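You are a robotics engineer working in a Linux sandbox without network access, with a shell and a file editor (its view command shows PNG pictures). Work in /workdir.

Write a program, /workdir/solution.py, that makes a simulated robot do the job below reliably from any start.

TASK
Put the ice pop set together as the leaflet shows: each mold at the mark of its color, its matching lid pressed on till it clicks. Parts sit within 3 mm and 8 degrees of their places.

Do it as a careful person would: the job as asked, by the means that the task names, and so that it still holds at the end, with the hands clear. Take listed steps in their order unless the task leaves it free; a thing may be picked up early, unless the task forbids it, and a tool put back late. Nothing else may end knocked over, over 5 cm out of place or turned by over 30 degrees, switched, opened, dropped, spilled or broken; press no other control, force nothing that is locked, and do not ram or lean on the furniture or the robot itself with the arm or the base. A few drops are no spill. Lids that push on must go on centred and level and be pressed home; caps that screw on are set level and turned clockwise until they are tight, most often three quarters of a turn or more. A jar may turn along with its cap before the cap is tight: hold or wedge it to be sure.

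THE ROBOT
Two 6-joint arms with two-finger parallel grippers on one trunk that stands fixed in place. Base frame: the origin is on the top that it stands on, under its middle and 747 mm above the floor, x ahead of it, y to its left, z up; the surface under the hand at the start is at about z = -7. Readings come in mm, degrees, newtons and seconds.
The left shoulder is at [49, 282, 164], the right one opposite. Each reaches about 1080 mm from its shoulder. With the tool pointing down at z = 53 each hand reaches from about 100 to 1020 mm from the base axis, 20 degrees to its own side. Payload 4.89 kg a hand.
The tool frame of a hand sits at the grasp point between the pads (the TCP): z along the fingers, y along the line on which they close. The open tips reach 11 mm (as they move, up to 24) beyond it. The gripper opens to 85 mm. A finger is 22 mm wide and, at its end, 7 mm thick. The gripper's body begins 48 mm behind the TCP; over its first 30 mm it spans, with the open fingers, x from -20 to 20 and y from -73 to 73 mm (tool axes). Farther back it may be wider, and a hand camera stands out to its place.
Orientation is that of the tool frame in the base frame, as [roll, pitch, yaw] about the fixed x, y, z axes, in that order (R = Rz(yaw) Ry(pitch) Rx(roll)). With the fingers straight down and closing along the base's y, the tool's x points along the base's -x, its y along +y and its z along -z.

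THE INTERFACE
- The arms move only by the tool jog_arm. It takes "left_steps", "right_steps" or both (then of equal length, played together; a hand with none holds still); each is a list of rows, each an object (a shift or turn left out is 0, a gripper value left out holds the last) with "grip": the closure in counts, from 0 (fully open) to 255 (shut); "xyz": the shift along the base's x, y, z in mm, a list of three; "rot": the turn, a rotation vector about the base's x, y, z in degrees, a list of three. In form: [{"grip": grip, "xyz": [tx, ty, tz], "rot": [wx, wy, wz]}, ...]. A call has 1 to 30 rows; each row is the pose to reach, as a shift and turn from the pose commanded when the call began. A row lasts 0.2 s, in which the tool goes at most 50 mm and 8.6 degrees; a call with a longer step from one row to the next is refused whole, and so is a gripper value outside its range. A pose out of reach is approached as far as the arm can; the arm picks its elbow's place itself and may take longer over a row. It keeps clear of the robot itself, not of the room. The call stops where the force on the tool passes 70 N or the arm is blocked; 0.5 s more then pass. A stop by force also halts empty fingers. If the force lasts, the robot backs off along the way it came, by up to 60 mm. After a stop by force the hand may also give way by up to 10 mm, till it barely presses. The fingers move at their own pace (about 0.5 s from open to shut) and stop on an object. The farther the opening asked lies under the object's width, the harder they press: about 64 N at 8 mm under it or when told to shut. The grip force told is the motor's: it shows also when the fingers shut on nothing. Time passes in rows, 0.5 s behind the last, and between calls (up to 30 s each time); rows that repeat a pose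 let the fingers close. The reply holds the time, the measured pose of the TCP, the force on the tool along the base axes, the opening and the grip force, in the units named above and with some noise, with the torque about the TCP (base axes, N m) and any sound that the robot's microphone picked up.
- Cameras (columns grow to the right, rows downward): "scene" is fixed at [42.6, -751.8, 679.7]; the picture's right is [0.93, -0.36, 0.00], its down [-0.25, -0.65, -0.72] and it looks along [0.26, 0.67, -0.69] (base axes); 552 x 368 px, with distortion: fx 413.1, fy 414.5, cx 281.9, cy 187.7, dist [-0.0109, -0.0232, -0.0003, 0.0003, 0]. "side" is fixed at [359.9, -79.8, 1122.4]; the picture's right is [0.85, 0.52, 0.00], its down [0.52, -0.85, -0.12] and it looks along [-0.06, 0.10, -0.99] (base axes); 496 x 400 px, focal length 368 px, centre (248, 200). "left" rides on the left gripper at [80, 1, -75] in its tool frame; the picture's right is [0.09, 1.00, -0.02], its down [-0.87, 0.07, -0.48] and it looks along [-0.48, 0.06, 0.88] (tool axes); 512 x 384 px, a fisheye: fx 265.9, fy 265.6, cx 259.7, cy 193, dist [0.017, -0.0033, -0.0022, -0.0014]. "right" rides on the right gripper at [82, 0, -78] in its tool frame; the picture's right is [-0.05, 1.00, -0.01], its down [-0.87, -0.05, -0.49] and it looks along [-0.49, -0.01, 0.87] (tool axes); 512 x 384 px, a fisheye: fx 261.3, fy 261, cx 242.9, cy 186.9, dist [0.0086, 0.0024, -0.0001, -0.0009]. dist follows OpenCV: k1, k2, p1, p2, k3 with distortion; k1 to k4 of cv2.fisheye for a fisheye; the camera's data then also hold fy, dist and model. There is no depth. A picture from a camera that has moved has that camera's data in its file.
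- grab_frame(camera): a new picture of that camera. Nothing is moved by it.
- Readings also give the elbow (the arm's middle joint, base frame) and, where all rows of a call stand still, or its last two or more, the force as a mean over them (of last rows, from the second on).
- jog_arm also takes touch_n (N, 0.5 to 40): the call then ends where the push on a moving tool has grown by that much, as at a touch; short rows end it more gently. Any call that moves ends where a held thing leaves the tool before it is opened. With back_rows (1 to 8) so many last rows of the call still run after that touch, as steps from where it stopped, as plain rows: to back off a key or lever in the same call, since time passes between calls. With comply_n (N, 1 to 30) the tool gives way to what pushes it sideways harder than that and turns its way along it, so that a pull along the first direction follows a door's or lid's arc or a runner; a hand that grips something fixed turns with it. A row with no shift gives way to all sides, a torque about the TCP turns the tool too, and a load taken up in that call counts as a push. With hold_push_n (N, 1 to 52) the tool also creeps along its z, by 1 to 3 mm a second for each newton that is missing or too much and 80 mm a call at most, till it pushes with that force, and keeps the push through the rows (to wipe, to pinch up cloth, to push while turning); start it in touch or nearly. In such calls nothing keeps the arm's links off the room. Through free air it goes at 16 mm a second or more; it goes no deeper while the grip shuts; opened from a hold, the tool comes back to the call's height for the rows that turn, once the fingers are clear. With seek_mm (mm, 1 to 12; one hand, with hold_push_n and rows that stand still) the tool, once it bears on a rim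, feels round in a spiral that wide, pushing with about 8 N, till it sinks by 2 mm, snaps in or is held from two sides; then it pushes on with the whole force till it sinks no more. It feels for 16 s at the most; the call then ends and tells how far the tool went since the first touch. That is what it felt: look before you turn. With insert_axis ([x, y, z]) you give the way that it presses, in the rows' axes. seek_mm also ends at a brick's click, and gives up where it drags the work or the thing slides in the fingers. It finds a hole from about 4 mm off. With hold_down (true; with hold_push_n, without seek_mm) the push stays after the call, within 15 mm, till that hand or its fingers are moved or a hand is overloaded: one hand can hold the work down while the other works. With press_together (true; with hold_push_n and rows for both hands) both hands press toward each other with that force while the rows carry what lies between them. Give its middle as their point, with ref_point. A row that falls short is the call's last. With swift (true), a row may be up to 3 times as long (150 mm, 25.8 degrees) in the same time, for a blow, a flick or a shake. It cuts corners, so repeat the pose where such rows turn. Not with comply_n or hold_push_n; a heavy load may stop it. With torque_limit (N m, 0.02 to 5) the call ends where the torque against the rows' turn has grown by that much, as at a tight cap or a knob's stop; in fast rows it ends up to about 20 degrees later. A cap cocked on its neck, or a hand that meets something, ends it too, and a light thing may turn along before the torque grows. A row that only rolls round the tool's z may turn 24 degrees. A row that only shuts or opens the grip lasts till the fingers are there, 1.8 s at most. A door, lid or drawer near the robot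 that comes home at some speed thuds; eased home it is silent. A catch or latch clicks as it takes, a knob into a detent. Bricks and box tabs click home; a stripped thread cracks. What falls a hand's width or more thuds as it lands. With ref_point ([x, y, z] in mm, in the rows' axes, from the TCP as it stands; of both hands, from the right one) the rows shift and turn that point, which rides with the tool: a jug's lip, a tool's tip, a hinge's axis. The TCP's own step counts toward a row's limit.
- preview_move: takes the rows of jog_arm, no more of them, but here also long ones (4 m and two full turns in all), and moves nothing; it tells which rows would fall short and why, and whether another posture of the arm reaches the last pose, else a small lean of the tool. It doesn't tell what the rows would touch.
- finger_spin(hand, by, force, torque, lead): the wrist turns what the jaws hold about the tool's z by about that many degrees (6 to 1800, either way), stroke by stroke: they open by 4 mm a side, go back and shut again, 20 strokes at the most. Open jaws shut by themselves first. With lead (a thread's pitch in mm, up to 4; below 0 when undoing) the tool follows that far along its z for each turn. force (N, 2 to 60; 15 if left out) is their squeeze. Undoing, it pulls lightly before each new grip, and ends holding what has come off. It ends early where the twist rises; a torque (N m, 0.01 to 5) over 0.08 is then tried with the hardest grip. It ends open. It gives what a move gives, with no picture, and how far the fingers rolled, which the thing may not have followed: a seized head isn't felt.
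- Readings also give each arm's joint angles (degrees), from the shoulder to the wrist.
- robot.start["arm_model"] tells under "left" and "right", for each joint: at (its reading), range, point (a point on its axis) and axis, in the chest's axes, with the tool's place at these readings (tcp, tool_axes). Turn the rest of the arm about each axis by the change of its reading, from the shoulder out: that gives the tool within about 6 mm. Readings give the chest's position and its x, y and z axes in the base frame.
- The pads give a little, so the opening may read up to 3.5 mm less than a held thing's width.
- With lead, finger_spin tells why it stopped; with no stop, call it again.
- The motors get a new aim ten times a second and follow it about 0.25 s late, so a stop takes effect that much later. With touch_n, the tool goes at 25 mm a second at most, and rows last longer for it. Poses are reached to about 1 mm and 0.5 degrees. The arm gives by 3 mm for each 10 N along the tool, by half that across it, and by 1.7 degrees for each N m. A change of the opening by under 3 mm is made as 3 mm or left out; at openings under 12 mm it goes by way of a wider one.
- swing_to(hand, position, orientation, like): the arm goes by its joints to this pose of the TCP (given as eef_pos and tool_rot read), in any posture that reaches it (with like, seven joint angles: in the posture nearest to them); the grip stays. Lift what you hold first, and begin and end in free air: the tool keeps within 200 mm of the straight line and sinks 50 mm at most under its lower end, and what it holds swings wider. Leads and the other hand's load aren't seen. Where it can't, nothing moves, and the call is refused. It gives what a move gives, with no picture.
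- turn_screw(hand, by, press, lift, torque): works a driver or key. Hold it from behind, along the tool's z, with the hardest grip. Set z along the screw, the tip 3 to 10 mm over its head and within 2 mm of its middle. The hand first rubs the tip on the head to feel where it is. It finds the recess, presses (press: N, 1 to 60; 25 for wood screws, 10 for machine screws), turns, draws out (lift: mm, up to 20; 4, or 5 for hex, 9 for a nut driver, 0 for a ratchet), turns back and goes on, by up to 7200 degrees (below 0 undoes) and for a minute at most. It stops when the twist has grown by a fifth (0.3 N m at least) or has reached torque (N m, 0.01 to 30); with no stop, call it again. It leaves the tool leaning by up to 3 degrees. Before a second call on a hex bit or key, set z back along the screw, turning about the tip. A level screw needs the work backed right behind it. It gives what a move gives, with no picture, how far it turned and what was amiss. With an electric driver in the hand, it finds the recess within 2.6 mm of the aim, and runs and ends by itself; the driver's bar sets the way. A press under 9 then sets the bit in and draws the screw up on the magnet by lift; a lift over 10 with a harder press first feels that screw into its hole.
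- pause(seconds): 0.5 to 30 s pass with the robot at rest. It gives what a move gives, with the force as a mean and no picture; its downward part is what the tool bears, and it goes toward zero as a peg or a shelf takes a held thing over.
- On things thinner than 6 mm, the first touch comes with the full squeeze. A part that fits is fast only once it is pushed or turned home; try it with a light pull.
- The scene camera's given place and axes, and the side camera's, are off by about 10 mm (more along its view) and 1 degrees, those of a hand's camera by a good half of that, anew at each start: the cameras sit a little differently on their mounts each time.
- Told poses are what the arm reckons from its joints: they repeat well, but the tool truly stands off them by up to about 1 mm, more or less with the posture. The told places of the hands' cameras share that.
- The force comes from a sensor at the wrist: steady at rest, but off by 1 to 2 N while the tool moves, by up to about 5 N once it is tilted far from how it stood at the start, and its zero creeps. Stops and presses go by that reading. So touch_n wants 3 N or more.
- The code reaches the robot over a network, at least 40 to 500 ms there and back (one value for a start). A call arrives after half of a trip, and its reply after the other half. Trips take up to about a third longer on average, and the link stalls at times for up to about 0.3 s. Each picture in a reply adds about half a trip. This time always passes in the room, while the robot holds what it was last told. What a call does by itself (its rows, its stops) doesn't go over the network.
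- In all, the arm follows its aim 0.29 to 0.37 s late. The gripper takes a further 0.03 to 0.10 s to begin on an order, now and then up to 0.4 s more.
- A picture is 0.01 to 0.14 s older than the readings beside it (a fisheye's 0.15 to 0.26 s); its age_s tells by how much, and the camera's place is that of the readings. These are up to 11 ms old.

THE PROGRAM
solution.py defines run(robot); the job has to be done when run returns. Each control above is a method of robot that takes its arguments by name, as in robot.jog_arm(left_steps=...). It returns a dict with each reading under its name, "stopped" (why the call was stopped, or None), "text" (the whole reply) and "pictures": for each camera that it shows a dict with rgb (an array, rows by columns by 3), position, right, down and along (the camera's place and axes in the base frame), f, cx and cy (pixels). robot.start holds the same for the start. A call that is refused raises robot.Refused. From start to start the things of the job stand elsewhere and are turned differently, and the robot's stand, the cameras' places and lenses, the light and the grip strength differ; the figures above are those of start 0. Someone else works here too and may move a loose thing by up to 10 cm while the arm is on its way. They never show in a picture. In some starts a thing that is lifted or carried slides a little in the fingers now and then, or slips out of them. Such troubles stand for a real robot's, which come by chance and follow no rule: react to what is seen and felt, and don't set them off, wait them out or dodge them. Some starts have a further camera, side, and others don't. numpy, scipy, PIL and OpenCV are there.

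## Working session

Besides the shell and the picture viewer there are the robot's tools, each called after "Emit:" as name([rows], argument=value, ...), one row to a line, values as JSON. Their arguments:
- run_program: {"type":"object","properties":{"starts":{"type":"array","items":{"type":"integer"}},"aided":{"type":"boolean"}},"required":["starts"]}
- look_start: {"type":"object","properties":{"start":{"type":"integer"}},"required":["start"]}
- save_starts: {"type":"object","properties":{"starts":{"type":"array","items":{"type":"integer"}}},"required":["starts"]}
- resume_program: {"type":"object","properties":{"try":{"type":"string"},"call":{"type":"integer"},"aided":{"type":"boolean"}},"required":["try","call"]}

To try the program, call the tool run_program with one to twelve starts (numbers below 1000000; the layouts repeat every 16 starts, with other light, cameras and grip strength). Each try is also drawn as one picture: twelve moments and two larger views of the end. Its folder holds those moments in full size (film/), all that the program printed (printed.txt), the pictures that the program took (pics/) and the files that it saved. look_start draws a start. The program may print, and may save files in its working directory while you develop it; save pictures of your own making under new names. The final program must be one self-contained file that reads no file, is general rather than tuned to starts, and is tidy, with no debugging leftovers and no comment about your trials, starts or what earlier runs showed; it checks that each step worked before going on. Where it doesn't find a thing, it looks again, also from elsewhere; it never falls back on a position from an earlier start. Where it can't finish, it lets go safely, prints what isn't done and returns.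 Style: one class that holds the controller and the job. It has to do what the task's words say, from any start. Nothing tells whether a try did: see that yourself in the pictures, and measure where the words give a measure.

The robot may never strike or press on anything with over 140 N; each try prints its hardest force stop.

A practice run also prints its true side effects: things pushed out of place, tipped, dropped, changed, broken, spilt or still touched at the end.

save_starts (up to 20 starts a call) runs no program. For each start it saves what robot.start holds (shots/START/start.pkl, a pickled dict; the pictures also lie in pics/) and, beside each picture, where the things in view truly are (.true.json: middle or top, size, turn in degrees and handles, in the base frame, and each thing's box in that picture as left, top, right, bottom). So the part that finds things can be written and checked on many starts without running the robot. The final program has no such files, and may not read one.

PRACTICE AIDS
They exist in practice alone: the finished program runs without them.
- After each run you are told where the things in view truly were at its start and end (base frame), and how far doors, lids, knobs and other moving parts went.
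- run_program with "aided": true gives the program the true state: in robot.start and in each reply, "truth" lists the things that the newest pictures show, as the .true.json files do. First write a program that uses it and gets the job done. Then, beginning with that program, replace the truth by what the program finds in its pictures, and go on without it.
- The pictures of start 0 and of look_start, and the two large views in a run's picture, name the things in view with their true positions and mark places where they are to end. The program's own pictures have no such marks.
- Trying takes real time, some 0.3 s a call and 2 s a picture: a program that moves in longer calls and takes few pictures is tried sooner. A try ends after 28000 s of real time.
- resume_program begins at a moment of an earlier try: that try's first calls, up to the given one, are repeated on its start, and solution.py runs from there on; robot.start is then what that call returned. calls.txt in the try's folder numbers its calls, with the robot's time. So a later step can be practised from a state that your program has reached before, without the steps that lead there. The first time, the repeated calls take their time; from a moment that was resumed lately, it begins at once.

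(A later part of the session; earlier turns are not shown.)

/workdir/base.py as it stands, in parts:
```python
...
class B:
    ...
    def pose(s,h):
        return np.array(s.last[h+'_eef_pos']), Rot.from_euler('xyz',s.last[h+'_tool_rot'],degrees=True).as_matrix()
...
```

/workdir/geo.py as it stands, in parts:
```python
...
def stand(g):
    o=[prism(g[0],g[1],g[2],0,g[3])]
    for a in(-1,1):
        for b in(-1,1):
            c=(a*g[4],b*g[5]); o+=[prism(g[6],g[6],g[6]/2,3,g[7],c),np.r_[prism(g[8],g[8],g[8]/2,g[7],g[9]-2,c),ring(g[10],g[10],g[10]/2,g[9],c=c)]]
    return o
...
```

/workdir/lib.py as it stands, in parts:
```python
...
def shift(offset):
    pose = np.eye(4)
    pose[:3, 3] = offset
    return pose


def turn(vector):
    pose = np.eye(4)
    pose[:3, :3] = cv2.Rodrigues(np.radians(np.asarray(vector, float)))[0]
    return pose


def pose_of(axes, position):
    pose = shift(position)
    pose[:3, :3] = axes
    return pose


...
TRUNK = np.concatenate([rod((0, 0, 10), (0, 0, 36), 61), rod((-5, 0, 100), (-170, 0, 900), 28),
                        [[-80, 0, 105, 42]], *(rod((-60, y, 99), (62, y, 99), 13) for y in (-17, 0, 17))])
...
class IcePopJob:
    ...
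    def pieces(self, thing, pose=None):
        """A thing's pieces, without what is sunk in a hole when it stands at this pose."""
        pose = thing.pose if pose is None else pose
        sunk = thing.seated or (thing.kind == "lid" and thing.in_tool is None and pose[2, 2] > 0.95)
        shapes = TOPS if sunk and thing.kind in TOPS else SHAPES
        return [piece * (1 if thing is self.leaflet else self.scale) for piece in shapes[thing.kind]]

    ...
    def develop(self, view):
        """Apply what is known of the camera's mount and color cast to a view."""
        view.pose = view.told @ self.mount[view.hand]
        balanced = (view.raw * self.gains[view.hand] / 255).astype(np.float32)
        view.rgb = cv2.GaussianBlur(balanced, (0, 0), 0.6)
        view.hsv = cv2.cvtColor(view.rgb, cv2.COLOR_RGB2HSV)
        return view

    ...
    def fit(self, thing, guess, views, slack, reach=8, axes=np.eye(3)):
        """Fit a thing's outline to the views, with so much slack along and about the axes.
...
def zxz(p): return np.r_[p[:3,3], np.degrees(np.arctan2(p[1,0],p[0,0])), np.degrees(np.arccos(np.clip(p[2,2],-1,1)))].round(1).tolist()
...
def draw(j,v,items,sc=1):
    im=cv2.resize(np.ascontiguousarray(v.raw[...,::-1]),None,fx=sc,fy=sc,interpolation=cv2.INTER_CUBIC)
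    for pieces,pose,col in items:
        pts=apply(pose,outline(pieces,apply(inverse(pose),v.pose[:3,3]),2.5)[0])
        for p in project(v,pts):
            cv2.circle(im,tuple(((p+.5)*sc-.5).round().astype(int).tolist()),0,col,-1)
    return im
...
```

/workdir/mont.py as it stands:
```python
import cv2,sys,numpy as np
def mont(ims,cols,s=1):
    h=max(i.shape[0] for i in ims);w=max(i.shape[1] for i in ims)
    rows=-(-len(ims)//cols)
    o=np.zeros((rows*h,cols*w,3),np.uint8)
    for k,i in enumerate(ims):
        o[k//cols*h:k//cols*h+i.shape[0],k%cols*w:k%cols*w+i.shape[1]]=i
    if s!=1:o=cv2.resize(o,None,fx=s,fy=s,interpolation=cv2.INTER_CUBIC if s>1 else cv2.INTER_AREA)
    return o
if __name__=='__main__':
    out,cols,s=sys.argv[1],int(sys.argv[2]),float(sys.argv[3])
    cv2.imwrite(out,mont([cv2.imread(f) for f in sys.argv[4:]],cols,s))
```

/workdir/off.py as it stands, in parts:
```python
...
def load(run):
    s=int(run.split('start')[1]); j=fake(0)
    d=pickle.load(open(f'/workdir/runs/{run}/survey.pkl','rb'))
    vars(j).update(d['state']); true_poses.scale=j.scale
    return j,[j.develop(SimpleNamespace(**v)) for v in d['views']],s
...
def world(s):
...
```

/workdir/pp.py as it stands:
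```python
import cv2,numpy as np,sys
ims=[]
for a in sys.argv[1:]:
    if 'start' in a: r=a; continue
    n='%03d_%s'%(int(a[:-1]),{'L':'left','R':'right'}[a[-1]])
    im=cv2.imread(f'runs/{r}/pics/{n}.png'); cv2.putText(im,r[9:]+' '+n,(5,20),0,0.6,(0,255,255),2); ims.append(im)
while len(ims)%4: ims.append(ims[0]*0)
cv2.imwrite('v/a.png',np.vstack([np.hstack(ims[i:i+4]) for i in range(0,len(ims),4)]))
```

Emit:
run_program(starts=[3201,3202,3203,3205,3207,3209,3211,3212,3213,3215])

```text
start 3201: the program ran to its end; ended at 1633 s after 848 calls; force stops 0; side effects: none; picture: runs/032_start3201/film.png
truly, at the start (base frame, mm): ice pop stand middle [230.0, -51.0, 29.0], turned 154.0 degrees; mold frame middle [491.0, -16.0, 14.0], turned -79.0 degrees; ice pop mold middle [405.0, 271.0, 9.0], turned -95.0 degrees; ice pop mold middle [191.0, 183.0, 9.0], turned 107.0 degrees; ice pop mold middle [164.0, 306.0, 9.0], turned -71.0 degrees; ice pop mold middle [415.0, 163.0, 9.0], turned 104.0 degrees; ice pop mold middle [304.0, 151.0, 9.0], turned 76.0 degrees; ice pop mold middle [354.0, 436.0, 9.0], turned 84.0 degrees; stick lid middle [463.0, -495.0, 13.0], turned -1.0 degrees; stick lid middle [456.0, -235.0, 51.0], turned -77.0 degrees; stick lid middle [234.0, -248.0, 13.0], turned 170.0 degrees; stick lid middle [336.0, -426.0, 13.0], turned -83.0 degrees; stick lid middle [525.0, -297.0, 13.0], turned -21.0 degrees; stick lid middle [396.0, -243.0, 51.0], turned 98.0 degrees; drying block middle [402.0, -285.0, 23.0], turned -82.0 degrees; ice pop set leaflet middle [706.0, -73.0, 129.0], turned -91.0 degrees
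truly, at the end (base frame, mm): ice pop stand middle [230.0, -52.0, 29.0], turned 152.0 degrees; mold frame middle [231.0, -52.0, 72.0], turned 152.0 degrees; ice pop mold middle [306.0, -56.0, 48.0], turned 152.0 degrees; ice pop mold middle [245.0, -24.0, 48.0], turned -28.0 degrees; ice pop mold middle [186.0, 8.0, 48.0], turned 153.0 degrees; ice pop mold middle [278.0, -111.0, 48.0], turned -28.0 degrees; ice pop mold middle [217.0, -79.0, 48.0], turned -28.0 degrees; ice pop mold middle [157.0, -47.0, 48.0], turned -28.0 degrees; stick lid middle [306.0, -56.0, 83.0], turned -28.0 degrees; stick lid middle [245.0, -24.0, 83.0], turned 152.0 degrees; stick lid middle [186.0, 8.0, 83.0], turned -28.0 degrees; stick lid middle [278.0, -111.0, 83.0], turned -27.0 degrees; stick lid middle [217.0, -79.0, 83.0], turned 151.0 degrees; stick lid middle [157.0, -47.0, 83.0], turned 152.0 degrees
The set is put together.

start 3202: the program ran to its end; ended at 1871 s after 902 calls; force stops 0; side effects: none; picture: runs/032_start3202/film.png
truly, at the start (base frame, mm): ice pop stand middle [205.0, 33.0, 32.0], turned -3.0 degrees; mold frame middle [448.0, -75.0, 16.0], turned -77.0 degrees; ice pop mold middle [272.0, 322.0, 11.0], turned -133.0 degrees; ice pop mold middle [447.0, 137.0, 11.0], turned -88.0 degrees; ice pop mold middle [334.0, 425.0, 11.0], turned -90.0 degrees; ice pop mold middle [543.0, 395.0, 11.0], turned -74.0 degrees; ice pop mold middle [216.0, 236.0, 11.0], turned -115.0 degrees; ice pop mold middle [417.0, 296.0, 11.0], turned -79.0 degrees; stick lid middle [347.0, -395.0, 25.0], turned 30.0 degrees; stick lid middle [459.0, -254.0, 15.0], turned 76.0 degrees; stick lid middle [222.0, -157.0, 15.0], turned -35.0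 degrees; stick lid middle [35.0, -166.0, 15.0], turned 133.0 degrees; stick lid middle [382.0, -457.0, 15.0], turned 53.0 degrees; stick lid middle [295.0, -237.0, 54.0], turned 88.0 degrees; ice pop set leaflet middle [667.0, -95.0, 131.0], turned -97.0 degrees
truly, at the end (base frame, mm): ice pop stand middle [205.0, 32.0, 32.0], turned -3.0 degrees; mold frame middle [204.0, 32.0, 77.0], turned 177.0 degrees; ice pop mold middle [277.0, 59.0, 51.0], turned -3.0 degrees; ice pop mold middle [206.0, 64.0, 51.0], turned -3.0 degrees; ice pop mold middle [136.0, 67.0, 51.0], turned -3.0 degrees; ice pop mold middle [273.0, -4.0, 51.0], turned 177.0 degrees; ice pop mold middle [203.0, 0.0, 51.0], turned -3.0 degrees; ice pop mold middle [132.0, 4.0, 51.0], turned -3.0 degrees; stick lid middle [277.0, 59.0, 88.0], turned 177.0 degrees; stick lid middle [206.0, 64.0, 88.0], turned -4.0 degrees; stick lid middle [136.0, 67.0, 88.0], turned 177.0 degrees; stick lid middle [273.0, -4.0, 88.0], turned -3.0 degrees; stick lid middle [203.0, 0.0, 88.0], turned -4.0 degrees; stick lid middle [132.0, 4.0, 88.0], turned 177.0 degrees
blue lid: the blue lid has slid in the right hand
The set is put together.

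start 3203: the program ran to its end; ended at 1718 s after 879 calls; force stops 0; side effects: none; picture: runs/032_start3203/film.png
truly, at the start (base frame, mm): ice pop stand middle [253.0, -18.0, 31.0], turned -176.0 degrees; mold frame middle [486.0, -1.0, 16.0], turned -110.0 degrees; ice pop mold middle [473.0, 391.0, 11.0], turned -131.0 degrees; ice pop mold middle [352.0, 412.0, 11.0], turned -113.0 degrees; ice pop mold middle [487.0, 292.0, 11.0], turned -85.0 degrees; ice pop mold middle [342.0, 233.0, 11.0], turned -80.0 degrees; ice pop mold middle [495.0, 197.0, 11.0], turned -88.0 degrees; ice pop mold middle [316.0, 325.0, 11.0], turned -84.0 degrees; stick lid middle [346.0, -435.0, 15.0], turned -101.0 degrees; stick lid middle [575.0, -309.0, 15.0], turned 127.0 degrees; stick lid middle [221.0, -188.0, 15.0], turned -89.0 degrees; stick lid middle [126.0, -178.0, 15.0], turned 123.0 degrees; stick lid middle [381.0, -353.0, 51.0], turned 95.0 degrees; stick lid middle [434.0, -196.0, 15.0], turned 92.0 degrees; ice pop set leaflet middle [699.0, -39.0, 121.0], turned -101.0 degrees; drying block middle [320.0, -317.0, 24.0], turned -85.0 degrees
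truly, at the end (base frame, mm): ice pop stand middle [253.0, -18.0, 31.0], turned -176.0 degrees; mold frame middle [254.0, -18.0, 72.0], turned -176.0 degrees; ice pop mold middle [317.0, 17.0, 48.0], turned 4.0 degrees; ice pop mold middle [251.0, 12.0, 48.0], turned 5.0 degrees; ice pop mold middle [186.0, 7.0, 48.0], turned -176.0 degrees; ice pop mold middle [322.0, -43.0, 48.0], turned 5.0 degrees; ice pop mold middle [256.0, -48.0, 48.0], turned 5.0 degrees; ice pop mold middle [191.0, -53.0, 48.0], turned -175.0 degrees; stick lid middle [317.0, 17.0, 83.0], turned 5.0 degrees; stick lid middle [251.0, 12.0, 83.0], turned 4.0 degrees; stick lid middle [186.0, 7.0, 83.0], turned 4.0 degrees; stick lid middle [322.0, -43.0, 83.0], turned 5.0 degrees; stick lid middle [256.0, -48.0, 83.0], turned -175.0 degrees; stick lid middle [191.0, -53.0, 83.0], turned 5.0 degrees
The set is put together.

start 3205: the program ran to its end; ended at 1702 s after 877 calls; force stops 0; side effects: none; picture: runs/032_start3205/film.png
truly, at the start (base frame, mm): ice pop stand middle [310.0, 87.0, 37.0], turned -92.0 degrees; mold frame middle [483.0, 72.0, 21.0], turned -94.0 degrees; ice pop mold middle [359.0, 349.0, 16.0], turned -95.0 degrees; ice pop mold middle [285.0, 274.0, 16.0], turned -84.0 degrees; ice pop mold middle [468.0, 489.0, 16.0], turned -63.0 degrees; ice pop mold middle [321.0, 452.0, 16.0], turned -67.0 degrees; ice pop mold middle [486.0, 248.0, 16.0], turned -92.0 degrees; ice pop mold middle [478.0, 376.0, 16.0], turned -56.0 degrees; stick lid middle [392.0, -347.0, 60.0], turned 96.0 degrees; stick lid middle [481.0, -113.0, 30.0], turned 71.0 degrees; stick lid middle [168.0, -133.0, 20.0], turned 17.0 degrees; stick lid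 middle [198.0, -323.0, 20.0], turned 30.0 degrees; stick lid middle [456.0, -339.0, 60.0], turned 96.0 degrees; stick lid middle [267.0, -118.0, 20.0], turned -102.0 degrees; ice pop set leaflet middle [707.0, 44.0, 141.0], turned -92.0 degrees; drying block middle [387.0, -301.0, 30.0], turned -84.0 degrees
truly, at the end (base frame, mm): ice pop stand middle [310.0, 88.0, 37.0], turned -92.0 degrees; mold frame middle [310.0, 88.0, 83.0], turned 88.0 degrees; ice pop mold middle [341.0, 14.0, 57.0], turned 88.0 degrees; ice pop mold middle [343.0, 88.0, 57.0], turned 88.0 degrees; ice pop mold middle [345.0, 160.0, 57.0], turned 88.0 degrees; ice pop mold middle [274.0, 16.0, 57.0], turned 89.0 degrees; ice pop mold middle [276.0, 88.0, 57.0], turned 89.0 degrees; ice pop mold middle [278.0, 162.0, 57.0], turned 89.0 degrees; stick lid middle [341.0, 14.0, 95.0], turned 88.0 degrees; stick lid middle [343.0, 88.0, 95.0], turned 89.0 degrees; stick lid middle [345.0, 160.0, 95.0], turned -91.0 degrees; stick lid middle [274.0, 16.0, 95.0], turned -91.0 degrees; stick lid middle [276.0, 88.0, 95.0], turned -92.0 degrees; stick lid middle [278.0, 162.0, 95.0], turned -92.0 degrees; drying block middle [387.0, -301.0, 30.0], turned -84.0 degrees
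The set is put together.

start 3207: the program ran to its end; ended at 1669 s after 868 calls; force stops 0; side effects: none; picture: runs/032_start3207/film.png
truly, at the start (base frame, mm): ice pop stand middle [231.0, -71.0, 24.0], turned -3.0 degrees; mold frame middle [438.0, -52.0, 9.0], turned 88.0 degrees; ice pop mold middle [430.0, 232.0, 4.0], turned -82.0 degrees; ice pop mold middle [479.0, 125.0, 4.0], turned -120.0 degrees; ice pop mold middle [272.0, 392.0, 4.0], turned -110.0 degrees; ice pop mold middle [254.0, 150.0, 4.0], turned 55.0 degrees; ice pop mold middle [180.0, 271.0, 4.0], turned 82.0 degrees; ice pop mold middle [397.0, 375.0, 4.0], turned -118.0 degrees; stick lid middle [306.0, -392.0, 44.0], turned -90.0 degrees; stick lid middle [515.0, -237.0, 8.0], turned 147.0 degrees; stick lid middle [248.0, -382.0, 44.0], turned 80.0 degrees; stick lid middle [262.0, -301.0, 44.0], turned 74.0 degrees; stick lid middle [495.0, -366.0, 8.0], turned -120.0 degrees; stick lid middle [352.0, -227.0, 8.0], turned -102.0 degrees; ice pop set leaflet middle [687.0, -35.0, 120.0], turned -92.0 degrees; drying block middle [313.0, -351.0, 17.0], turned -100.0 degrees
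truly, at the end (base frame, mm): ice pop stand middle [228.0, -76.0, 24.0], turned -4.0 degrees; mold frame middle [227.0, -76.0, 65.0], turned 176.0 degrees; ice pop mold middle [294.0, -51.0, 41.0], turned -4.0 degrees; ice pop mold middle [229.0, -45.0, 41.0], turned -4.0 degrees; ice pop mold middle [165.0, -41.0, 41.0], turned -4.0 degrees; ice pop mold middle [290.0, -110.0, 41.0], turned -5.0 degrees; ice pop mold middle [226.0, -105.0, 41.0], turned 176.0 degrees; ice pop mold middle [161.0, -101.0, 41.0], turned -4.0 degrees; stick lid middle [294.0, -51.0, 76.0], turned -4.0 degrees; stick lid middle [229.0, -45.0, 76.0], turned -4.0 degrees; stick lid middle [165.0, -41.0, 76.0], turned -5.0 degrees; stick lid middle [290.0, -110.0, 76.0], turned 175.0 degrees; stick lid middle [226.0, -105.0, 76.0], turned -4.0 degrees; stick lid middle [161.0, -101.0, 76.0], turned -4.0 degrees
The set is put together.

start 3209: the program ran to its end; ended at 1629 s after 896 calls; force stops 0; side effects: none; picture: runs/032_start3209/film.png
truly, at the start (base frame, mm): ice pop stand middle [218.0, 31.0, 34.0], turned 77.0 degrees; mold frame middle [415.0, -19.0, 17.0], turned 75.0 degrees; ice pop mold middle [424.0, 352.0, 12.0], turned -87.0 degrees; ice pop mold middle [203.0, 288.0, 12.0], turned -140.0 degrees; ice pop mold middle [226.0, 512.0, 12.0], turned -87.0 degrees; ice pop mold middle [424.0, 459.0, 12.0], turned -111.0 degrees; ice pop mold middle [484.0, 182.0, 12.0], turned -83.0 degrees; ice pop mold middle [216.0, 394.0, 12.0], turned -85.0 degrees; stick lid middle [172.0, -283.0, 57.0], turned -103.0 degrees; stick lid middle [377.0, -190.0, 16.0], turned 55.0 degrees; stick lid middle [68.0, -226.0, 16.0], turned 10.0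 degrees; stick lid middle [258.0, -205.0, 57.0], turned 84.0 degrees; stick lid middle [411.0, -374.0, 16.0], turned 154.0 degrees; stick lid middle [237.0, -298.0, 57.0], turned 77.0 degrees; ice pop set leaflet middle [639.0, -32.0, 136.0], turned -103.0 degrees; drying block middle [247.0, -252.0, 27.0], turned -103.0 degrees
truly, at the end (base frame, mm): ice pop stand middle [217.0, 31.0, 34.0], turned 76.0 degrees; mold frame middle [218.0, 32.0, 81.0], turned -104.0 degrees; ice pop mold middle [203.0, 114.0, 54.0], turned 76.0 degrees; ice pop mold middle [185.0, 40.0, 54.0], turned 76.0 degrees; ice pop mold middle [166.0, -32.0, 54.0], turned 77.0 degrees; ice pop mold middle [270.0, 97.0, 54.0], turned 76.0 degrees; ice pop mold middle [251.0, 23.0, 54.0], turned 76.0 degrees; ice pop mold middle [233.0, -49.0, 54.0], turned 76.0 degrees; stick lid middle [203.0, 114.0, 94.0], turned -104.0 degrees; stick lid middle [185.0, 40.0, 94.0], turned 76.0 degrees; stick lid middle [166.0, -32.0, 94.0], turned 76.0 degrees; stick lid middle [270.0, 97.0, 94.0], turned 77.0 degrees; stick lid middle [251.0, 23.0, 94.0], turned -104.0 degrees; stick lid middle [233.0, -49.0, 94.0], turned 76.0 degrees
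The set is put together.

start 3211: the program ran to its end; ended at 2565 s after 1265 calls; force stops 0; side effects: none; picture: runs/032_start3211/film.png
truly, at the start (base frame, mm): ice pop stand middle [204.0, -20.0, 32.0], turned -134.0 degrees; mold frame middle [458.0, -41.0, 17.0], turned -90.0 degrees; ice pop mold middle [201.0, 195.0, 12.0], turned -136.0 degrees; ice pop mold middle [417.0, 299.0, 12.0], turned -57.0 degrees; ice pop mold middle [326.0, 463.0, 12.0], turned -126.0 degrees; ice pop mold middle [448.0, 453.0, 12.0], turned -94.0 degrees; ice pop mold middle [333.0, 183.0, 12.0], turned -67.0 degrees; ice pop mold middle [287.0, 331.0, 12.0], turned -122.0 degrees; stick lid middle [327.0, -429.0, 16.0], turned -66.0 degrees; stick lid middle [339.0, -232.0, 53.0], turned -101.0 degrees; stick lid middle [162.0, -206.0, 16.0], turned 169.0 degrees; stick lid middle [261.0, -427.0, 16.0], turned -180.0 degrees; stick lid middle [508.0, -293.0, 16.0], turned 141.0 degrees; stick lid middle [399.0, -243.0, 53.0], turned 78.0 degrees; ice pop set leaflet middle [688.0, -10.0, 122.0], turned -99.0 degrees; drying block middle [331.0, -274.0, 26.0], turned -101.0 degrees
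truly, at the end (base frame, mm): ice pop stand middle [222.0, 15.0, 32.0], turned -137.0 degrees; mold frame middle [222.0, 15.0, 75.0], turned -137.0 degrees; ice pop mold middle [251.0, 86.0, 50.0], turned 43.0 degrees; ice pop mold middle [201.0, 38.0, 50.0], turned 44.0 degrees; ice pop mold middle [151.0, -9.0, 50.0], turned 43.0 degrees; ice pop mold middle [294.0, 40.0, 50.0], turned 42.0 degrees; ice pop mold middle [244.0, -7.0, 50.0], turned 45.0 degrees; ice pop mold middle [194.0, -54.0, 50.0], turned 43.0 degrees; stick lid middle [251.0, 86.0, 86.0], turned -136.0 degrees; stick lid middle [201.0, 38.0, 86.0], turned 44.0 degrees; stick lid middle [151.0, -9.0, 86.0], turned -136.0 degrees; stick lid middle [294.0, 40.0, 86.0], turned 43.0 degrees; stick lid middle [244.0, -7.0, 86.0], turned -135.0 degrees; stick lid middle [194.0, -54.0, 86.0], turned -135.0 degrees
yellow lid: the white frame isn't found
yellow lid: the white frame isn't found
yellow lid: the white frame isn't found
yellow lid: the white frame isn't found
yellow lid: the white frame isn't found
yellow lid: the white frame isn't found
yellow lid: the white frame isn't found
yellow lid: the white frame isn't found
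yellow lid: the white frame isn't found
orange lid: the white frame wasn't where it had been
The set is put together.

start 3212: the program ran to its end; ended at 1622 s after 902 calls; force stops 0; side effects: none; picture: runs/032_start3212/film.png
truly, at the start (base frame, mm): ice pop stand middle [231.0, 102.0, 27.0], turned -20.0 degrees; mold frame middle [469.0, 139.0, 11.0], turned -107.0 degrees; ice pop mold middle [426.0, 351.0, 6.0], turned -103.0 degrees; ice pop mold middle [287.0, 276.0, 6.0], turned -71.0 degrees; ice pop mold middle [274.0, 425.0, 6.0], turned 62.0 degrees; ice pop mold middle [397.0, 429.0, 6.0], turned 85.0 degrees; ice pop mold middle [533.0, 433.0, 6.0], turned 84.0 degrees; ice pop mold middle [280.0, 534.0, 6.0], turned 82.0 degrees; stick lid middle [380.0, -210.0, 48.0], turned 92.0 degrees; stick lid middle [540.0, -54.0, 10.0], turned -90.0 degrees; stick lid middle [162.0, -102.0, 10.0], turned -178.0 degrees; stick lid middle [197.0, -234.0, 10.0], turned 159.0 degrees; stick lid middle [608.0, -147.0, 10.0], turned -175.0 degrees; stick lid middle [413.0, -45.0, 10.0], turned -52.0 degrees; drying block middle [379.0, -167.0, 20.0], turned -88.0 degrees; ice pop set leaflet middle [720.0, 173.0, 118.0], turned -90.0 degrees
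truly, at the end (base frame, mm): ice pop stand middle [231.0, 101.0, 27.0], turned -19.0 degrees; mold frame middle [231.0, 101.0, 70.0], turned -19.0 degrees; ice pop mold middle [155.0, 94.0, 45.0], turned -20.0 degrees; ice pop mold middle [221.0, 71.0, 45.0], turned -19.0 degrees; ice pop mold middle [285.0, 48.0, 45.0], turned -19.0 degrees; ice pop mold middle [176.0, 153.0, 45.0], turned 160.0 degrees; ice pop mold middle [241.0, 130.0, 45.0], turned -19.0 degrees; ice pop mold middle [306.0, 107.0, 45.0], turned -19.0 degrees; stick lid middle [155.0, 94.0, 81.0], turned 161.0 degrees; stick lid middle [221.0, 71.0, 81.0], turned -19.0 degrees; stick lid middle [285.0, 48.0, 81.0], turned -19.0 degrees; stick lid middle [176.0, 153.0, 81.0], turned -20.0 degrees; stick lid middle [241.0, 130.0, 81.0], turned -20.0 degrees; stick lid middle [306.0, 107.0, 81.0], turned -19.0 degrees
white frame: the white frame isn't where it was
The set is put together.

start 3213: the program ran to its end; ended at 1699 s after 887 calls; force stops 0; side effects: none; picture: runs/032_start3213/film.png
truly, at the start (base frame, mm): ice pop stand middle [233.0, -58.0, 33.0], turned -121.0 degrees; mold frame middle [478.0, -61.0, 17.0], turned -99.0 degrees; ice pop mold middle [302.0, 186.0, 12.0], turned 87.0 degrees; ice pop mold middle [489.0, 148.0, 12.0], turned -62.0 degrees; ice pop mold middle [203.0, 312.0, 12.0], turned -98.0 degrees; ice pop mold middle [487.0, 384.0, 12.0], turned -104.0 degrees; ice pop mold middle [523.0, 260.0, 12.0], turned 94.0 degrees; ice pop mold middle [334.0, 262.0, 12.0], turned -84.0 degrees; stick lid middle [303.0, -626.0, 16.0], turned 5.0 degrees; stick lid middle [415.0, -276.0, 16.0], turned 68.0 degrees; stick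 lid middle [303.0, -314.0, 56.0], turned 89.0 degrees; stick lid middle [233.0, -447.0, 56.0], turned -49.0 degrees; stick lid middle [551.0, -328.0, 16.0], turned 156.0 degrees; stick lid middle [239.0, -313.0, 56.0], turned 89.0 degrees; ice pop set leaflet middle [700.0, -54.0, 129.0], turned -94.0 degrees; drying block middle [302.0, -359.0, 26.0], turned -91.0 degrees
truly, at the end (base frame, mm): ice pop stand middle [232.0, -57.0, 33.0], turned -122.0 degrees; mold frame middle [232.0, -57.0, 79.0], turned -122.0 degrees; ice pop mold middle [241.0, 22.0, 53.0], turned 58.0 degrees; ice pop mold middle [203.0, -40.0, 53.0], turned 58.0 degrees; ice pop mold middle [165.0, -102.0, 53.0], turned 58.0 degrees; ice pop mold middle [298.0, -12.0, 53.0], turned 58.0 degrees; ice pop mold middle [260.0, -74.0, 53.0], turned 58.0 degrees; ice pop mold middle [221.0, -137.0, 53.0], turned 58.0 degrees; stick lid middle [241.0, 22.0, 91.0], turned -122.0 degrees; stick lid middle [203.0, -40.0, 91.0], turned 58.0 degrees; stick lid middle [165.0, -102.0, 91.0], turned 58.0 degrees; stick lid middle [298.0, -12.0, 91.0], turned -122.0 degrees; stick lid middle [260.0, -74.0, 91.0], turned -122.0 degrees; stick lid middle [221.0, -137.0, 91.0], turned 58.0 degrees; drying block middle [303.0, -359.0, 26.0], turned -91.0 degrees
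red lid: the red lid has slid in the right hand
The set is put together.

start 3215: the program ran to its end; ended at 1522 s after 856 calls; force stops 0; side effects: none; picture: runs/032_start3215/film.png
truly, at the start (base frame, mm): ice pop stand middle [254.0, 4.0, 32.0], turned 0.0 degrees; mold frame middle [488.0, 29.0, 17.0], turned -95.0 degrees; ice pop mold middle [403.0, 356.0, 13.0], turned -65.0 degrees; ice pop mold middle [212.0, 234.0, 13.0], turned -60.0 degrees; ice pop mold middle [309.0, 423.0, 13.0], turned -117.0 degrees; ice pop mold middle [500.0, 452.0, 13.0], turned -66.0 degrees; ice pop mold middle [490.0, 239.0, 13.0], turned -62.0 degrees; ice pop mold middle [262.0, 330.0, 13.0], turned -85.0 degrees; stick lid middle [377.0, -430.0, 16.0], turned -103.0 degrees; stick lid middle [425.0, -157.0, 16.0], turned -80.0 degrees; stick lid middle [185.0, -219.0, 16.0], turned -67.0 degrees; stick lid middle [283.0, -368.0, 16.0], turned 18.0 degrees; stick lid middle [549.0, -319.0, 16.0], turned 120.0 degrees; stick lid middle [388.0, -230.0, 52.0], turned 87.0 degrees; ice pop set leaflet middle [718.0, 36.0, 129.0], turned -90.0 degrees; drying block middle [386.0, -271.0, 26.0], turned -93.0 degrees
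truly, at the end (base frame, mm): ice pop stand middle [251.0, 6.0, 32.0], turned 0.0 degrees; mold frame middle [252.0, 7.0, 73.0], turned 0.0 degrees; ice pop mold middle [186.0, -23.0, 49.0], turned 1.0 degrees; ice pop mold middle [251.0, -23.0, 49.0], turned 1.0 degrees; ice pop mold middle [317.0, -23.0, 49.0], turned 0.0 degrees; ice pop mold middle [186.0, 36.0, 49.0], turned 1.0 degrees; ice pop mold middle [251.0, 37.0, 49.0], turned 1.0 degrees; ice pop mold middle [317.0, 37.0, 49.0], turned -180.0 degrees; stick lid middle [186.0, -23.0, 84.0], turned 1.0 degrees; stick lid middle [251.0, -23.0, 84.0], turned -179.0 degrees; stick lid middle [317.0, -23.0, 84.0], turned 1.0 degrees; stick lid middle [186.0, 36.0, 84.0], turned 1.0 degrees; stick lid middle [251.0, 37.0, 84.0], turned 1.0 degrees; stick lid middle [317.0, 37.0, 84.0], turned 180.0 degrees
The set is put together.
```

```bash
cd /workdir; ls runs/032_start3211/pics/*.png | xargs -n1 basename | sort -n | sed 's/.png//;s/_left/L/;s/_right/R/' | tail -n +105 | tr '\n' ' '; cat src/40_know.py
```

```text
578R 583R 587R 591R 603L 605R 623R 627R 631R 643R 645L 656R 658L 664R 666L 686R 690R 694R 706R 709L 719R 721L 727R 729L 749R 753R 757R 769R 771L 781R 784L 790R 792L 797R 801R 805R 809R 813R 817R 822R 828R 830L 835R 839R 843R 847R 851R 856R 860R 866R 868L 873R 877R 881R 885R 889R 893R 898R 908L 912L 916L 927R 929L 935R 939R 943R 947R 951R 955R 959R 965R 967L 973R 978R 982R 986R 990R 994R 998R 1004R 1006L 1012R 1016R 1021R 1025R 1029R 1033R 1037R 1047L 1052L 1056L 1068R 1070L 1075R 1079R 1083R 1087R 1091R 1095R 1099R 1105R 1107L 1112R 1116R 1121R 1125R 1129R 1133R 1137R 1143R 1145L 1151R 1155R 1159R 1163R 1167R 1171R 1176R 1186R 1190R 1194R 1205L 1207R 1212L 1216L 1222L 1224R 1241R 1245R 1250R 1262R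 1264L 1274R 1276L 1282R 1284L 1304L 1308L 1312L 1323R 1325L     # ------------------------------------------------------------ getting to know the scene

    def read_marks(self, hand):
        """Find the frame on the table and read which color belongs to which hole."""
        aims = ((440, 0, 0), (440, 120, -30), (440, -120, 30), (330, 0, 0), (520, 0, 40),
                (350, 200, 0), (350, -200, 0))
        for view in chain.from_iterable(self.look(hand, [x, y, self.table], 470, heading, 78)
                                        for x, y, heading in aims):
            smooth = cv2.blur(view.raw, (5, 5)).reshape(-1, 3)
            white = smooth[smooth.min(1) >= np.percentile(smooth.min(1), 99)].mean(0)
            self.gains[hand] = white.mean() / white
            pose, slots = self.find_marks(self.develop(view), self.table + FRAME_ON_TABLE)
            if len(slots) == 6:
                self.slots = slots
            if pose is not None and len(self.slots["red"]) == 1:
                self.frame.pose = pose
                return
        raise RuntimeError("the frame's marks aren't found")

    def sight_marks(self, hand):
        """Views of the frame from all round, each with the pixels of the marks' middles."""
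        viewpoints = ((400, 0, 85), (290, 0, 55), (270, -55, 60), (260, -110, 78),
                      (255, -50, 95), (255, 50, 95), (260, 110, 78), (270, 55, 60))
        sightings = []
        for view in chain.from_iterable(self.look(hand, self.frame.pose[:3, 3], *viewpoint)
                                        for viewpoint in viewpoints):
            pose, _ = self.find_marks(view, self.frame.pose[2, 3])
            if pose is not None:
                result = self.fit(self.frame, pose, [view], FREE, 12)
                if result.score > 0.7 and result.seen > 0.7:
                    self.frame.pose = pose
                    sightings.append((view, result.pose))
        return sightings

    def solve_mounts(self, sightings):
        """Fit the cameras' mounts, the set's scale and the frame's pose as each hand saw it.

        Returns these and the worst view's miss in pixels.
        """
        def unpack(values):
            return [(shift(v[:3]) @ turn(v[3:6]), shift(v[6:9]) @ turn(v[9] * Z))
                    for v in values[1:].reshape(-1, 10)]

        def misses(values):
            rows = []
            for (mount, frame), seen in zip(unpack(values), sightings.values()):
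                for view, pose in seen:
                    mounted = SimpleNamespace(**{**vars(view), "pose": view.told @ mount})
                    rows.append(project(mounted, apply(frame, MARKS * values[0]))
                                - project(view, apply(pose, MARKS * self.scale)))
            return np.ravel(rows)

        guess = [self.scale]
        for seen in sightings.values():
            pose = seen[-1][1]
            guess += [0] * 6 + [*pose[:3, 3], np.degrees(np.arctan2(pose[1, 0], pose[0, 0]))]
        result = least_squares(misses, guess, x_scale="jac")
        worst = length(result.fun.reshape(-1, 6, 2)).mean(1).max()
        return unpack(result.x), result.x[0], worst

    def calibrate(self):
        """Learn the cameras' mounts and color casts, the set's scale and the table's height."""
        sightings = {}
        for hand in HANDS:
            self.park(OTHER[hand])
            for _ in range(4):
                self.read_marks(hand)
                seen = self.sight_marks(hand)
                if len(seen) >= 6 and self.solve_mounts({hand: seen})[2] < 1.2:
                    break
            else:
                raise RuntimeError(f"the {hand} camera's views of the frame don't agree")
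            sightings[hand] = seen
            bar = np.linspace(-80 * X, 80 * X, 9)[None]
            white = np.concatenate([sample(view.raw, project(view, apply(pose, bar)))[0]
                                    for view, pose in seen]) + 1.0
            self.gains[hand] = np.median(white.mean(1, keepdims=True) / white, axis=0)
        solved, self.scale, _ = self.solve_mounts(sightings)
        self.mount = {hand: mount for hand, (mount, _) in zip(HANDS, solved)}
        self.frame.pose = solved[-1][1]
        self.table = np.mean([frame[2, 3] for _, frame in solved]) - FRAME_ON_TABLE * self.scale

    def notice(self, views):
        """Bring the poses of the loose things up to date."""
        for color in ("wood", "teal", *COLORS):
            things = [thing for thing in self.things
                      if thing.color == color and not thing.seated and thing.in_tool is None]
            claims, taken, doubtful = [], [], []
            for thing in things:
                sure = False
                if thing.pose is not None:
                    fit = self.fit(thing, thing.pose, views, RESTING if color in COLORS else LEVEL, 5)
                    if fit.seen > 0.7 and fit.score > 0.7 and fit.merit > thing.merit / 2:
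                        claims.append((max(fit.merit, thing.merit), thing, fit.pose))
                    elif fit.seen < 0.5 or fit.score > 0.35:
                        claims.append((thing.merit, thing, thing.pose))
                    elif color not in COLORS:
                        claims.append((0.0, thing, thing.pose))
                    sure = fit.seen > 0.7 and fit.score > 0.85
                if sure:
                    taken.append(fit.middle)
                if not sure or fit.merit < 50:
                    doubtful.append(thing)
            claims += [(fit.merit, thing, fit.pose) for thing in doubtful
                       for fit in self.spot(thing, views, taken, resting=True)]
            taken = []
            for thing in things:
                thing.pose, thing.merit = None, 0.0
            for merit, thing, pose in sorted(claims, key=lambda claim: -claim[0]):
                middle = apply(pose, self.middle(thing))
                if thing.pose is None and all(length((middle - place)[:2]) > 25 for place in taken):
                    thing.pose, thing.merit = pose, merit
                    taken.append(middle)

    def sweep(self, hand):
        """Look over the middle of the table and the hand's side of it."""
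        self.park(OTHER[hand])
        side = SIDE[hand]
        views = self.look(hand, [280, 0, self.table], 470, 0, 90)
        self.notice(views)
        views += self.look(hand, [330, 330 * side, self.table], 420, 0, 92)
        views += self.look(hand, [500, 300 * side, self.table], 420, -20 * side, 75)
        if not views:
            raise RuntimeError(f"the {hand} camera gets no view of the table")
        self.notice(views)
        return views

    def survey(self):
        """Find the leaflet, the loose things and the walls."""
        views = []
        for y, distance in ((-80, 480), (80, 480), (0, 380), (180, 400), (-160, 400)):
            views += self.look("right", [660, y, 110], distance, 0, 45)
            self.leaflet.pose = self.find_leaflet(views)
            if self.leaflet.pose is not None:
                break
        else:
            raise RuntimeError("the leaflet isn't found")
        ahead = unit(self.leaflet.pose[:3, 1] * [1, 1, 0])
        self.bounds["far"] = (self.leaflet.pose[:3, 3] + 230 * ahead, ahead)
        self.sweep("right")
        self.surveyed = True
        self.bounds["left"] = self.find_wall(self.sweep("left"), np.degrees(np.arcsin(ahead[1])))

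    def inspect(self, thing, hand, target):
        """Look closely at a place from two sides. Returns the views and the best fit of the thing."""
        self.park(OTHER[hand])
        away = target - self.shoulder[hand]
        heading = np.degrees(np.arctan2(away[1], away[0])) + 10 * thing.troubles * self.rng.normal()
        distance = 250 if thing.color in COLORS else 330
        views = self.look(hand, target, distance, heading - 65, 68)
        views += self.look(hand, target, distance, heading + 65, 68)
        self.notice(views)
        if thing is self.frame:
            guesses = [self.find_marks(view, self.table + z)[0] for view in views for z in (20, 50, 80)]
            if thing.seated:
                guesses = [thing.pose] + [self.find_marks(view, thing.pose[2, 3])[0] for view in views]
            fits = [self.fit(thing, pose, views, LEVEL if thing.seated else FREE, 16)
                    for pose in guesses if pose is not None]
        else:
            twin = self.twin(thing)
            loose = twin and twin.merit > 50 and not twin.seated
            taken = [apply(twin.pose, self.middle(twin))] if loose else []
            fits = self.spot(thing, views, taken, resting=True)
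            if thing.color in COLORS and not any(fit.score > 0.8 for fit in fits):
                fits += self.spot(thing, views, taken, resting=False)
        return views, max((fit for fit in fits if fit.score > 0.62), key=lambda fit: fit.merit, default=None)

    def follow_up(self, thing, hands, places):
        """Inspect a few places, and those that turn up there. Returns close views of the thing."""
        visited = []
        while places and len(visited) < 4:
            visited.append(np.minimum(places[0], [np.inf, np.inf, self.table + 80]))
            hand = max(hands, key=lambda hand: SIDE[hand] * visited[-1][1])
            views, fit = self.inspect(thing, hand, visited[-1])
            if fit and length((fit.middle - visited[-1])[:2]) < 60:
                thing.pose, thing.merit = thing.pose if thing.seated else fit.pose, fit.merit
                self.relocate(thing, fit.pose)
                return views
            places = [place for place in places + self.clues(thing, views)
                      if length((place - np.array(visited))[:, :2]).min() > 50]
            if fit:
                places.insert(0, fit.middle)
        return []

    def locate(self, thing):
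        """Find a thing where it was last seen, or else anywhere. Returns close views of it."""
        hands = [hand for hand in HANDS if self.held[hand] is None]
        self.headroom = 80.0 if thing.troubles else 0.0
        try:
            self.back_off()
            for sweeper in (None, *hands[::1 if thing.kind == "mold" else -1]):
                views = self.sweep(sweeper) if sweeper else []
                places = [] if thing.pose is None else [apply(thing.pose, self.middle(thing))]
                views = self.follow_up(thing, hands, places + self.clues(thing, views))
                if views:
                    return views
        finally:
            self.headroom = 0.0
        raise RuntimeError(f"the {thing.name} isn't found")

    def clues(self, thing, views):
        """Places where something of the thing's color shows that nothing known accounts for."""
        if thing is self.frame:
            poses = [self.find_marks(view, self.table + 50)[0] for view in views]
            return [pose[:3, 3] for pose in poses if pose is not None]
        known = self.boxes([self.leaflet, self.block])
        blobs = [blob for blob in self.patches(thing, views, unexplained=True)
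                 if np.all(np.abs(blob.point[:2] - [350, 0]) < [450, 700])
                 and self.visible(blob.view, blob.point[None], known)[0]]
        blobs.sort(key=lambda blob: -(likeness(blob.view.hsv[blob.mask], thing.color) > 0.9).sum())
        return [blob.point for blob in blobs[:3]]
```

```bash
cd /workdir && python3 pp.py 032_start3211 727R 729L 749R 753R 757R 769R 771L 781R 784L 790R 792L 797R 801R 805R 817R 822R
```

```text
(no output)
```

View /workdir/v/a.png

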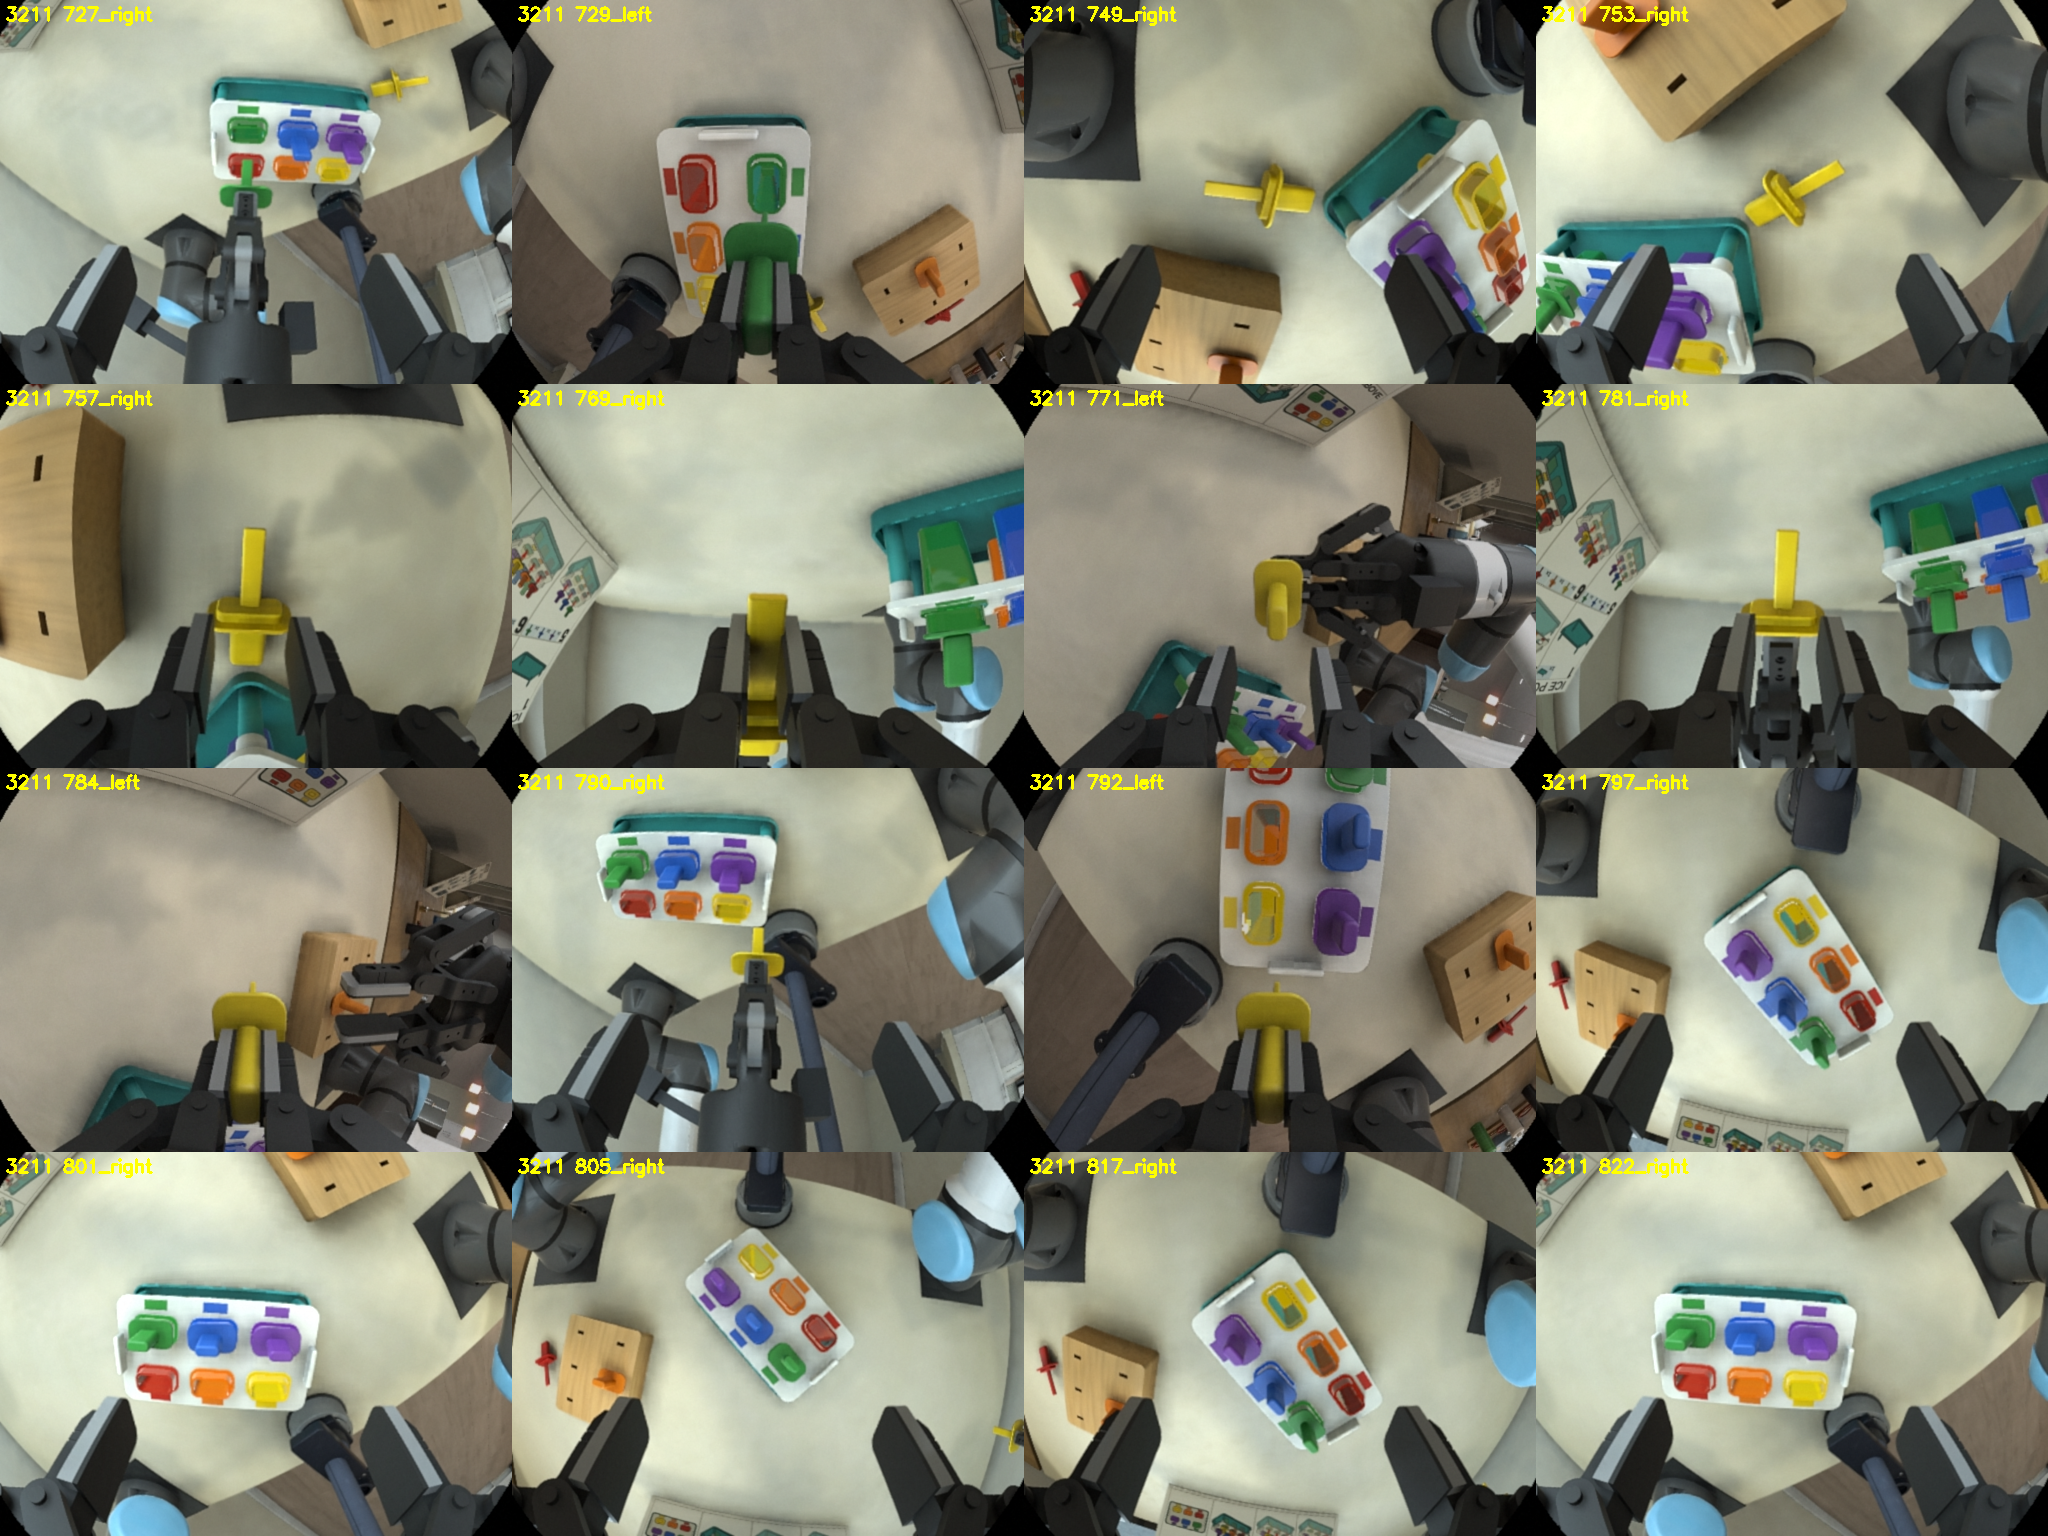

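```bash
cd /workdir && cat > raw.py <<'E'
from off import *
def rawview(j,run,a):
    h={'L':'left','R':'right'}[a[-1]]; n=f'/workdir/runs/{run}/pics/%03d_%s'%(int(a[:-1]),h)
    s=json.load(open(n+'.json'))
    v=SimpleNamespace(hand=h,raw=cv2.imread(n+'.png')[...,::-1],told=pose_of(Rotation.from_matrix(np.array([s['right'],s['down'],s['along']]).T).as_matrix(),s['position']),
        focal=np.array([s['f'],s['fy']]),centre=np.array([s['cx'],s['cy']]),lens=np.r_[s['dist'][::-1],1.0],robot=TRUNK)
    return j.develop(v)
E
cat > /tmp/k.py <<'E'
import sys; sys.path.insert(0,'/workdir')
from raw import *
j=world(11); R='032_start3211'
old=j.stand.pose.copy(); new=shift([222,15,old[2,3]])@turn(-137*Z); print(zxz(old),j.scale)
ims=[]
for a in '749R 753R 757R 769R 771L 781R 784L 790R'.split():
    v=rawview(j,R,a); im=draw(j,v,[(j.pieces(j.stand),old,(255,0,255)),(j.pieces(j.stand),new,(0,0,255))]); cv2.putText(im,a,(5,20),0,.6,(0,255,255),2); ims.append(im)
    print(a,v.told[:3,3],v.told[:3,2].round(2),[round(j.fit(j.stand,p,[v],(6,6,4,.5,.5,1),8).score,2) for p in(old,new)])
cv2.imwrite('/workdir/v/a.png',mont(ims,4))
E
cd /tmp && python3 k.py
```

```text
[204.0, -20.0, -3.0, -134.0, 0.0] 0.9797487865669683
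749R [  73.9 -201.2  243.1] [ 0.32  0.03 -0.95] [np.float64(0.28), np.float64(0.0)]
753R [ 226.  -264.7  243.3] [-0.22  0.23 -0.95] [np.float64(0.41), np.float64(0.16)]
757R [ 156.7 -258.2  191.4] [ 0.    0.16 -0.99] [np.float64(0.11), np.float64(0.08)]
769R [ 444.  -139.7  111.6] [-0.03  0.94 -0.33] [np.float64(0.22), np.float64(0.29)]
771L [525.4 118.5 248.6] [-0.36 -0.66 -0.66] [np.float64(0.01), np.float64(0.37)]
781R [ 443.8 -185.7  158.2] [-0.03  0.94 -0.34] [np.float64(0.23), np.float64(0.47)]
784L [525.2  69.4 203.7] [-0.35 -0.65 -0.67] [np.float64(0.0), np.float64(0.4)]
790R [ 296.2 -194.4  384.1] [-0.54  0.48 -0.69] [np.float64(0.14), np.float64(0.02)]
```

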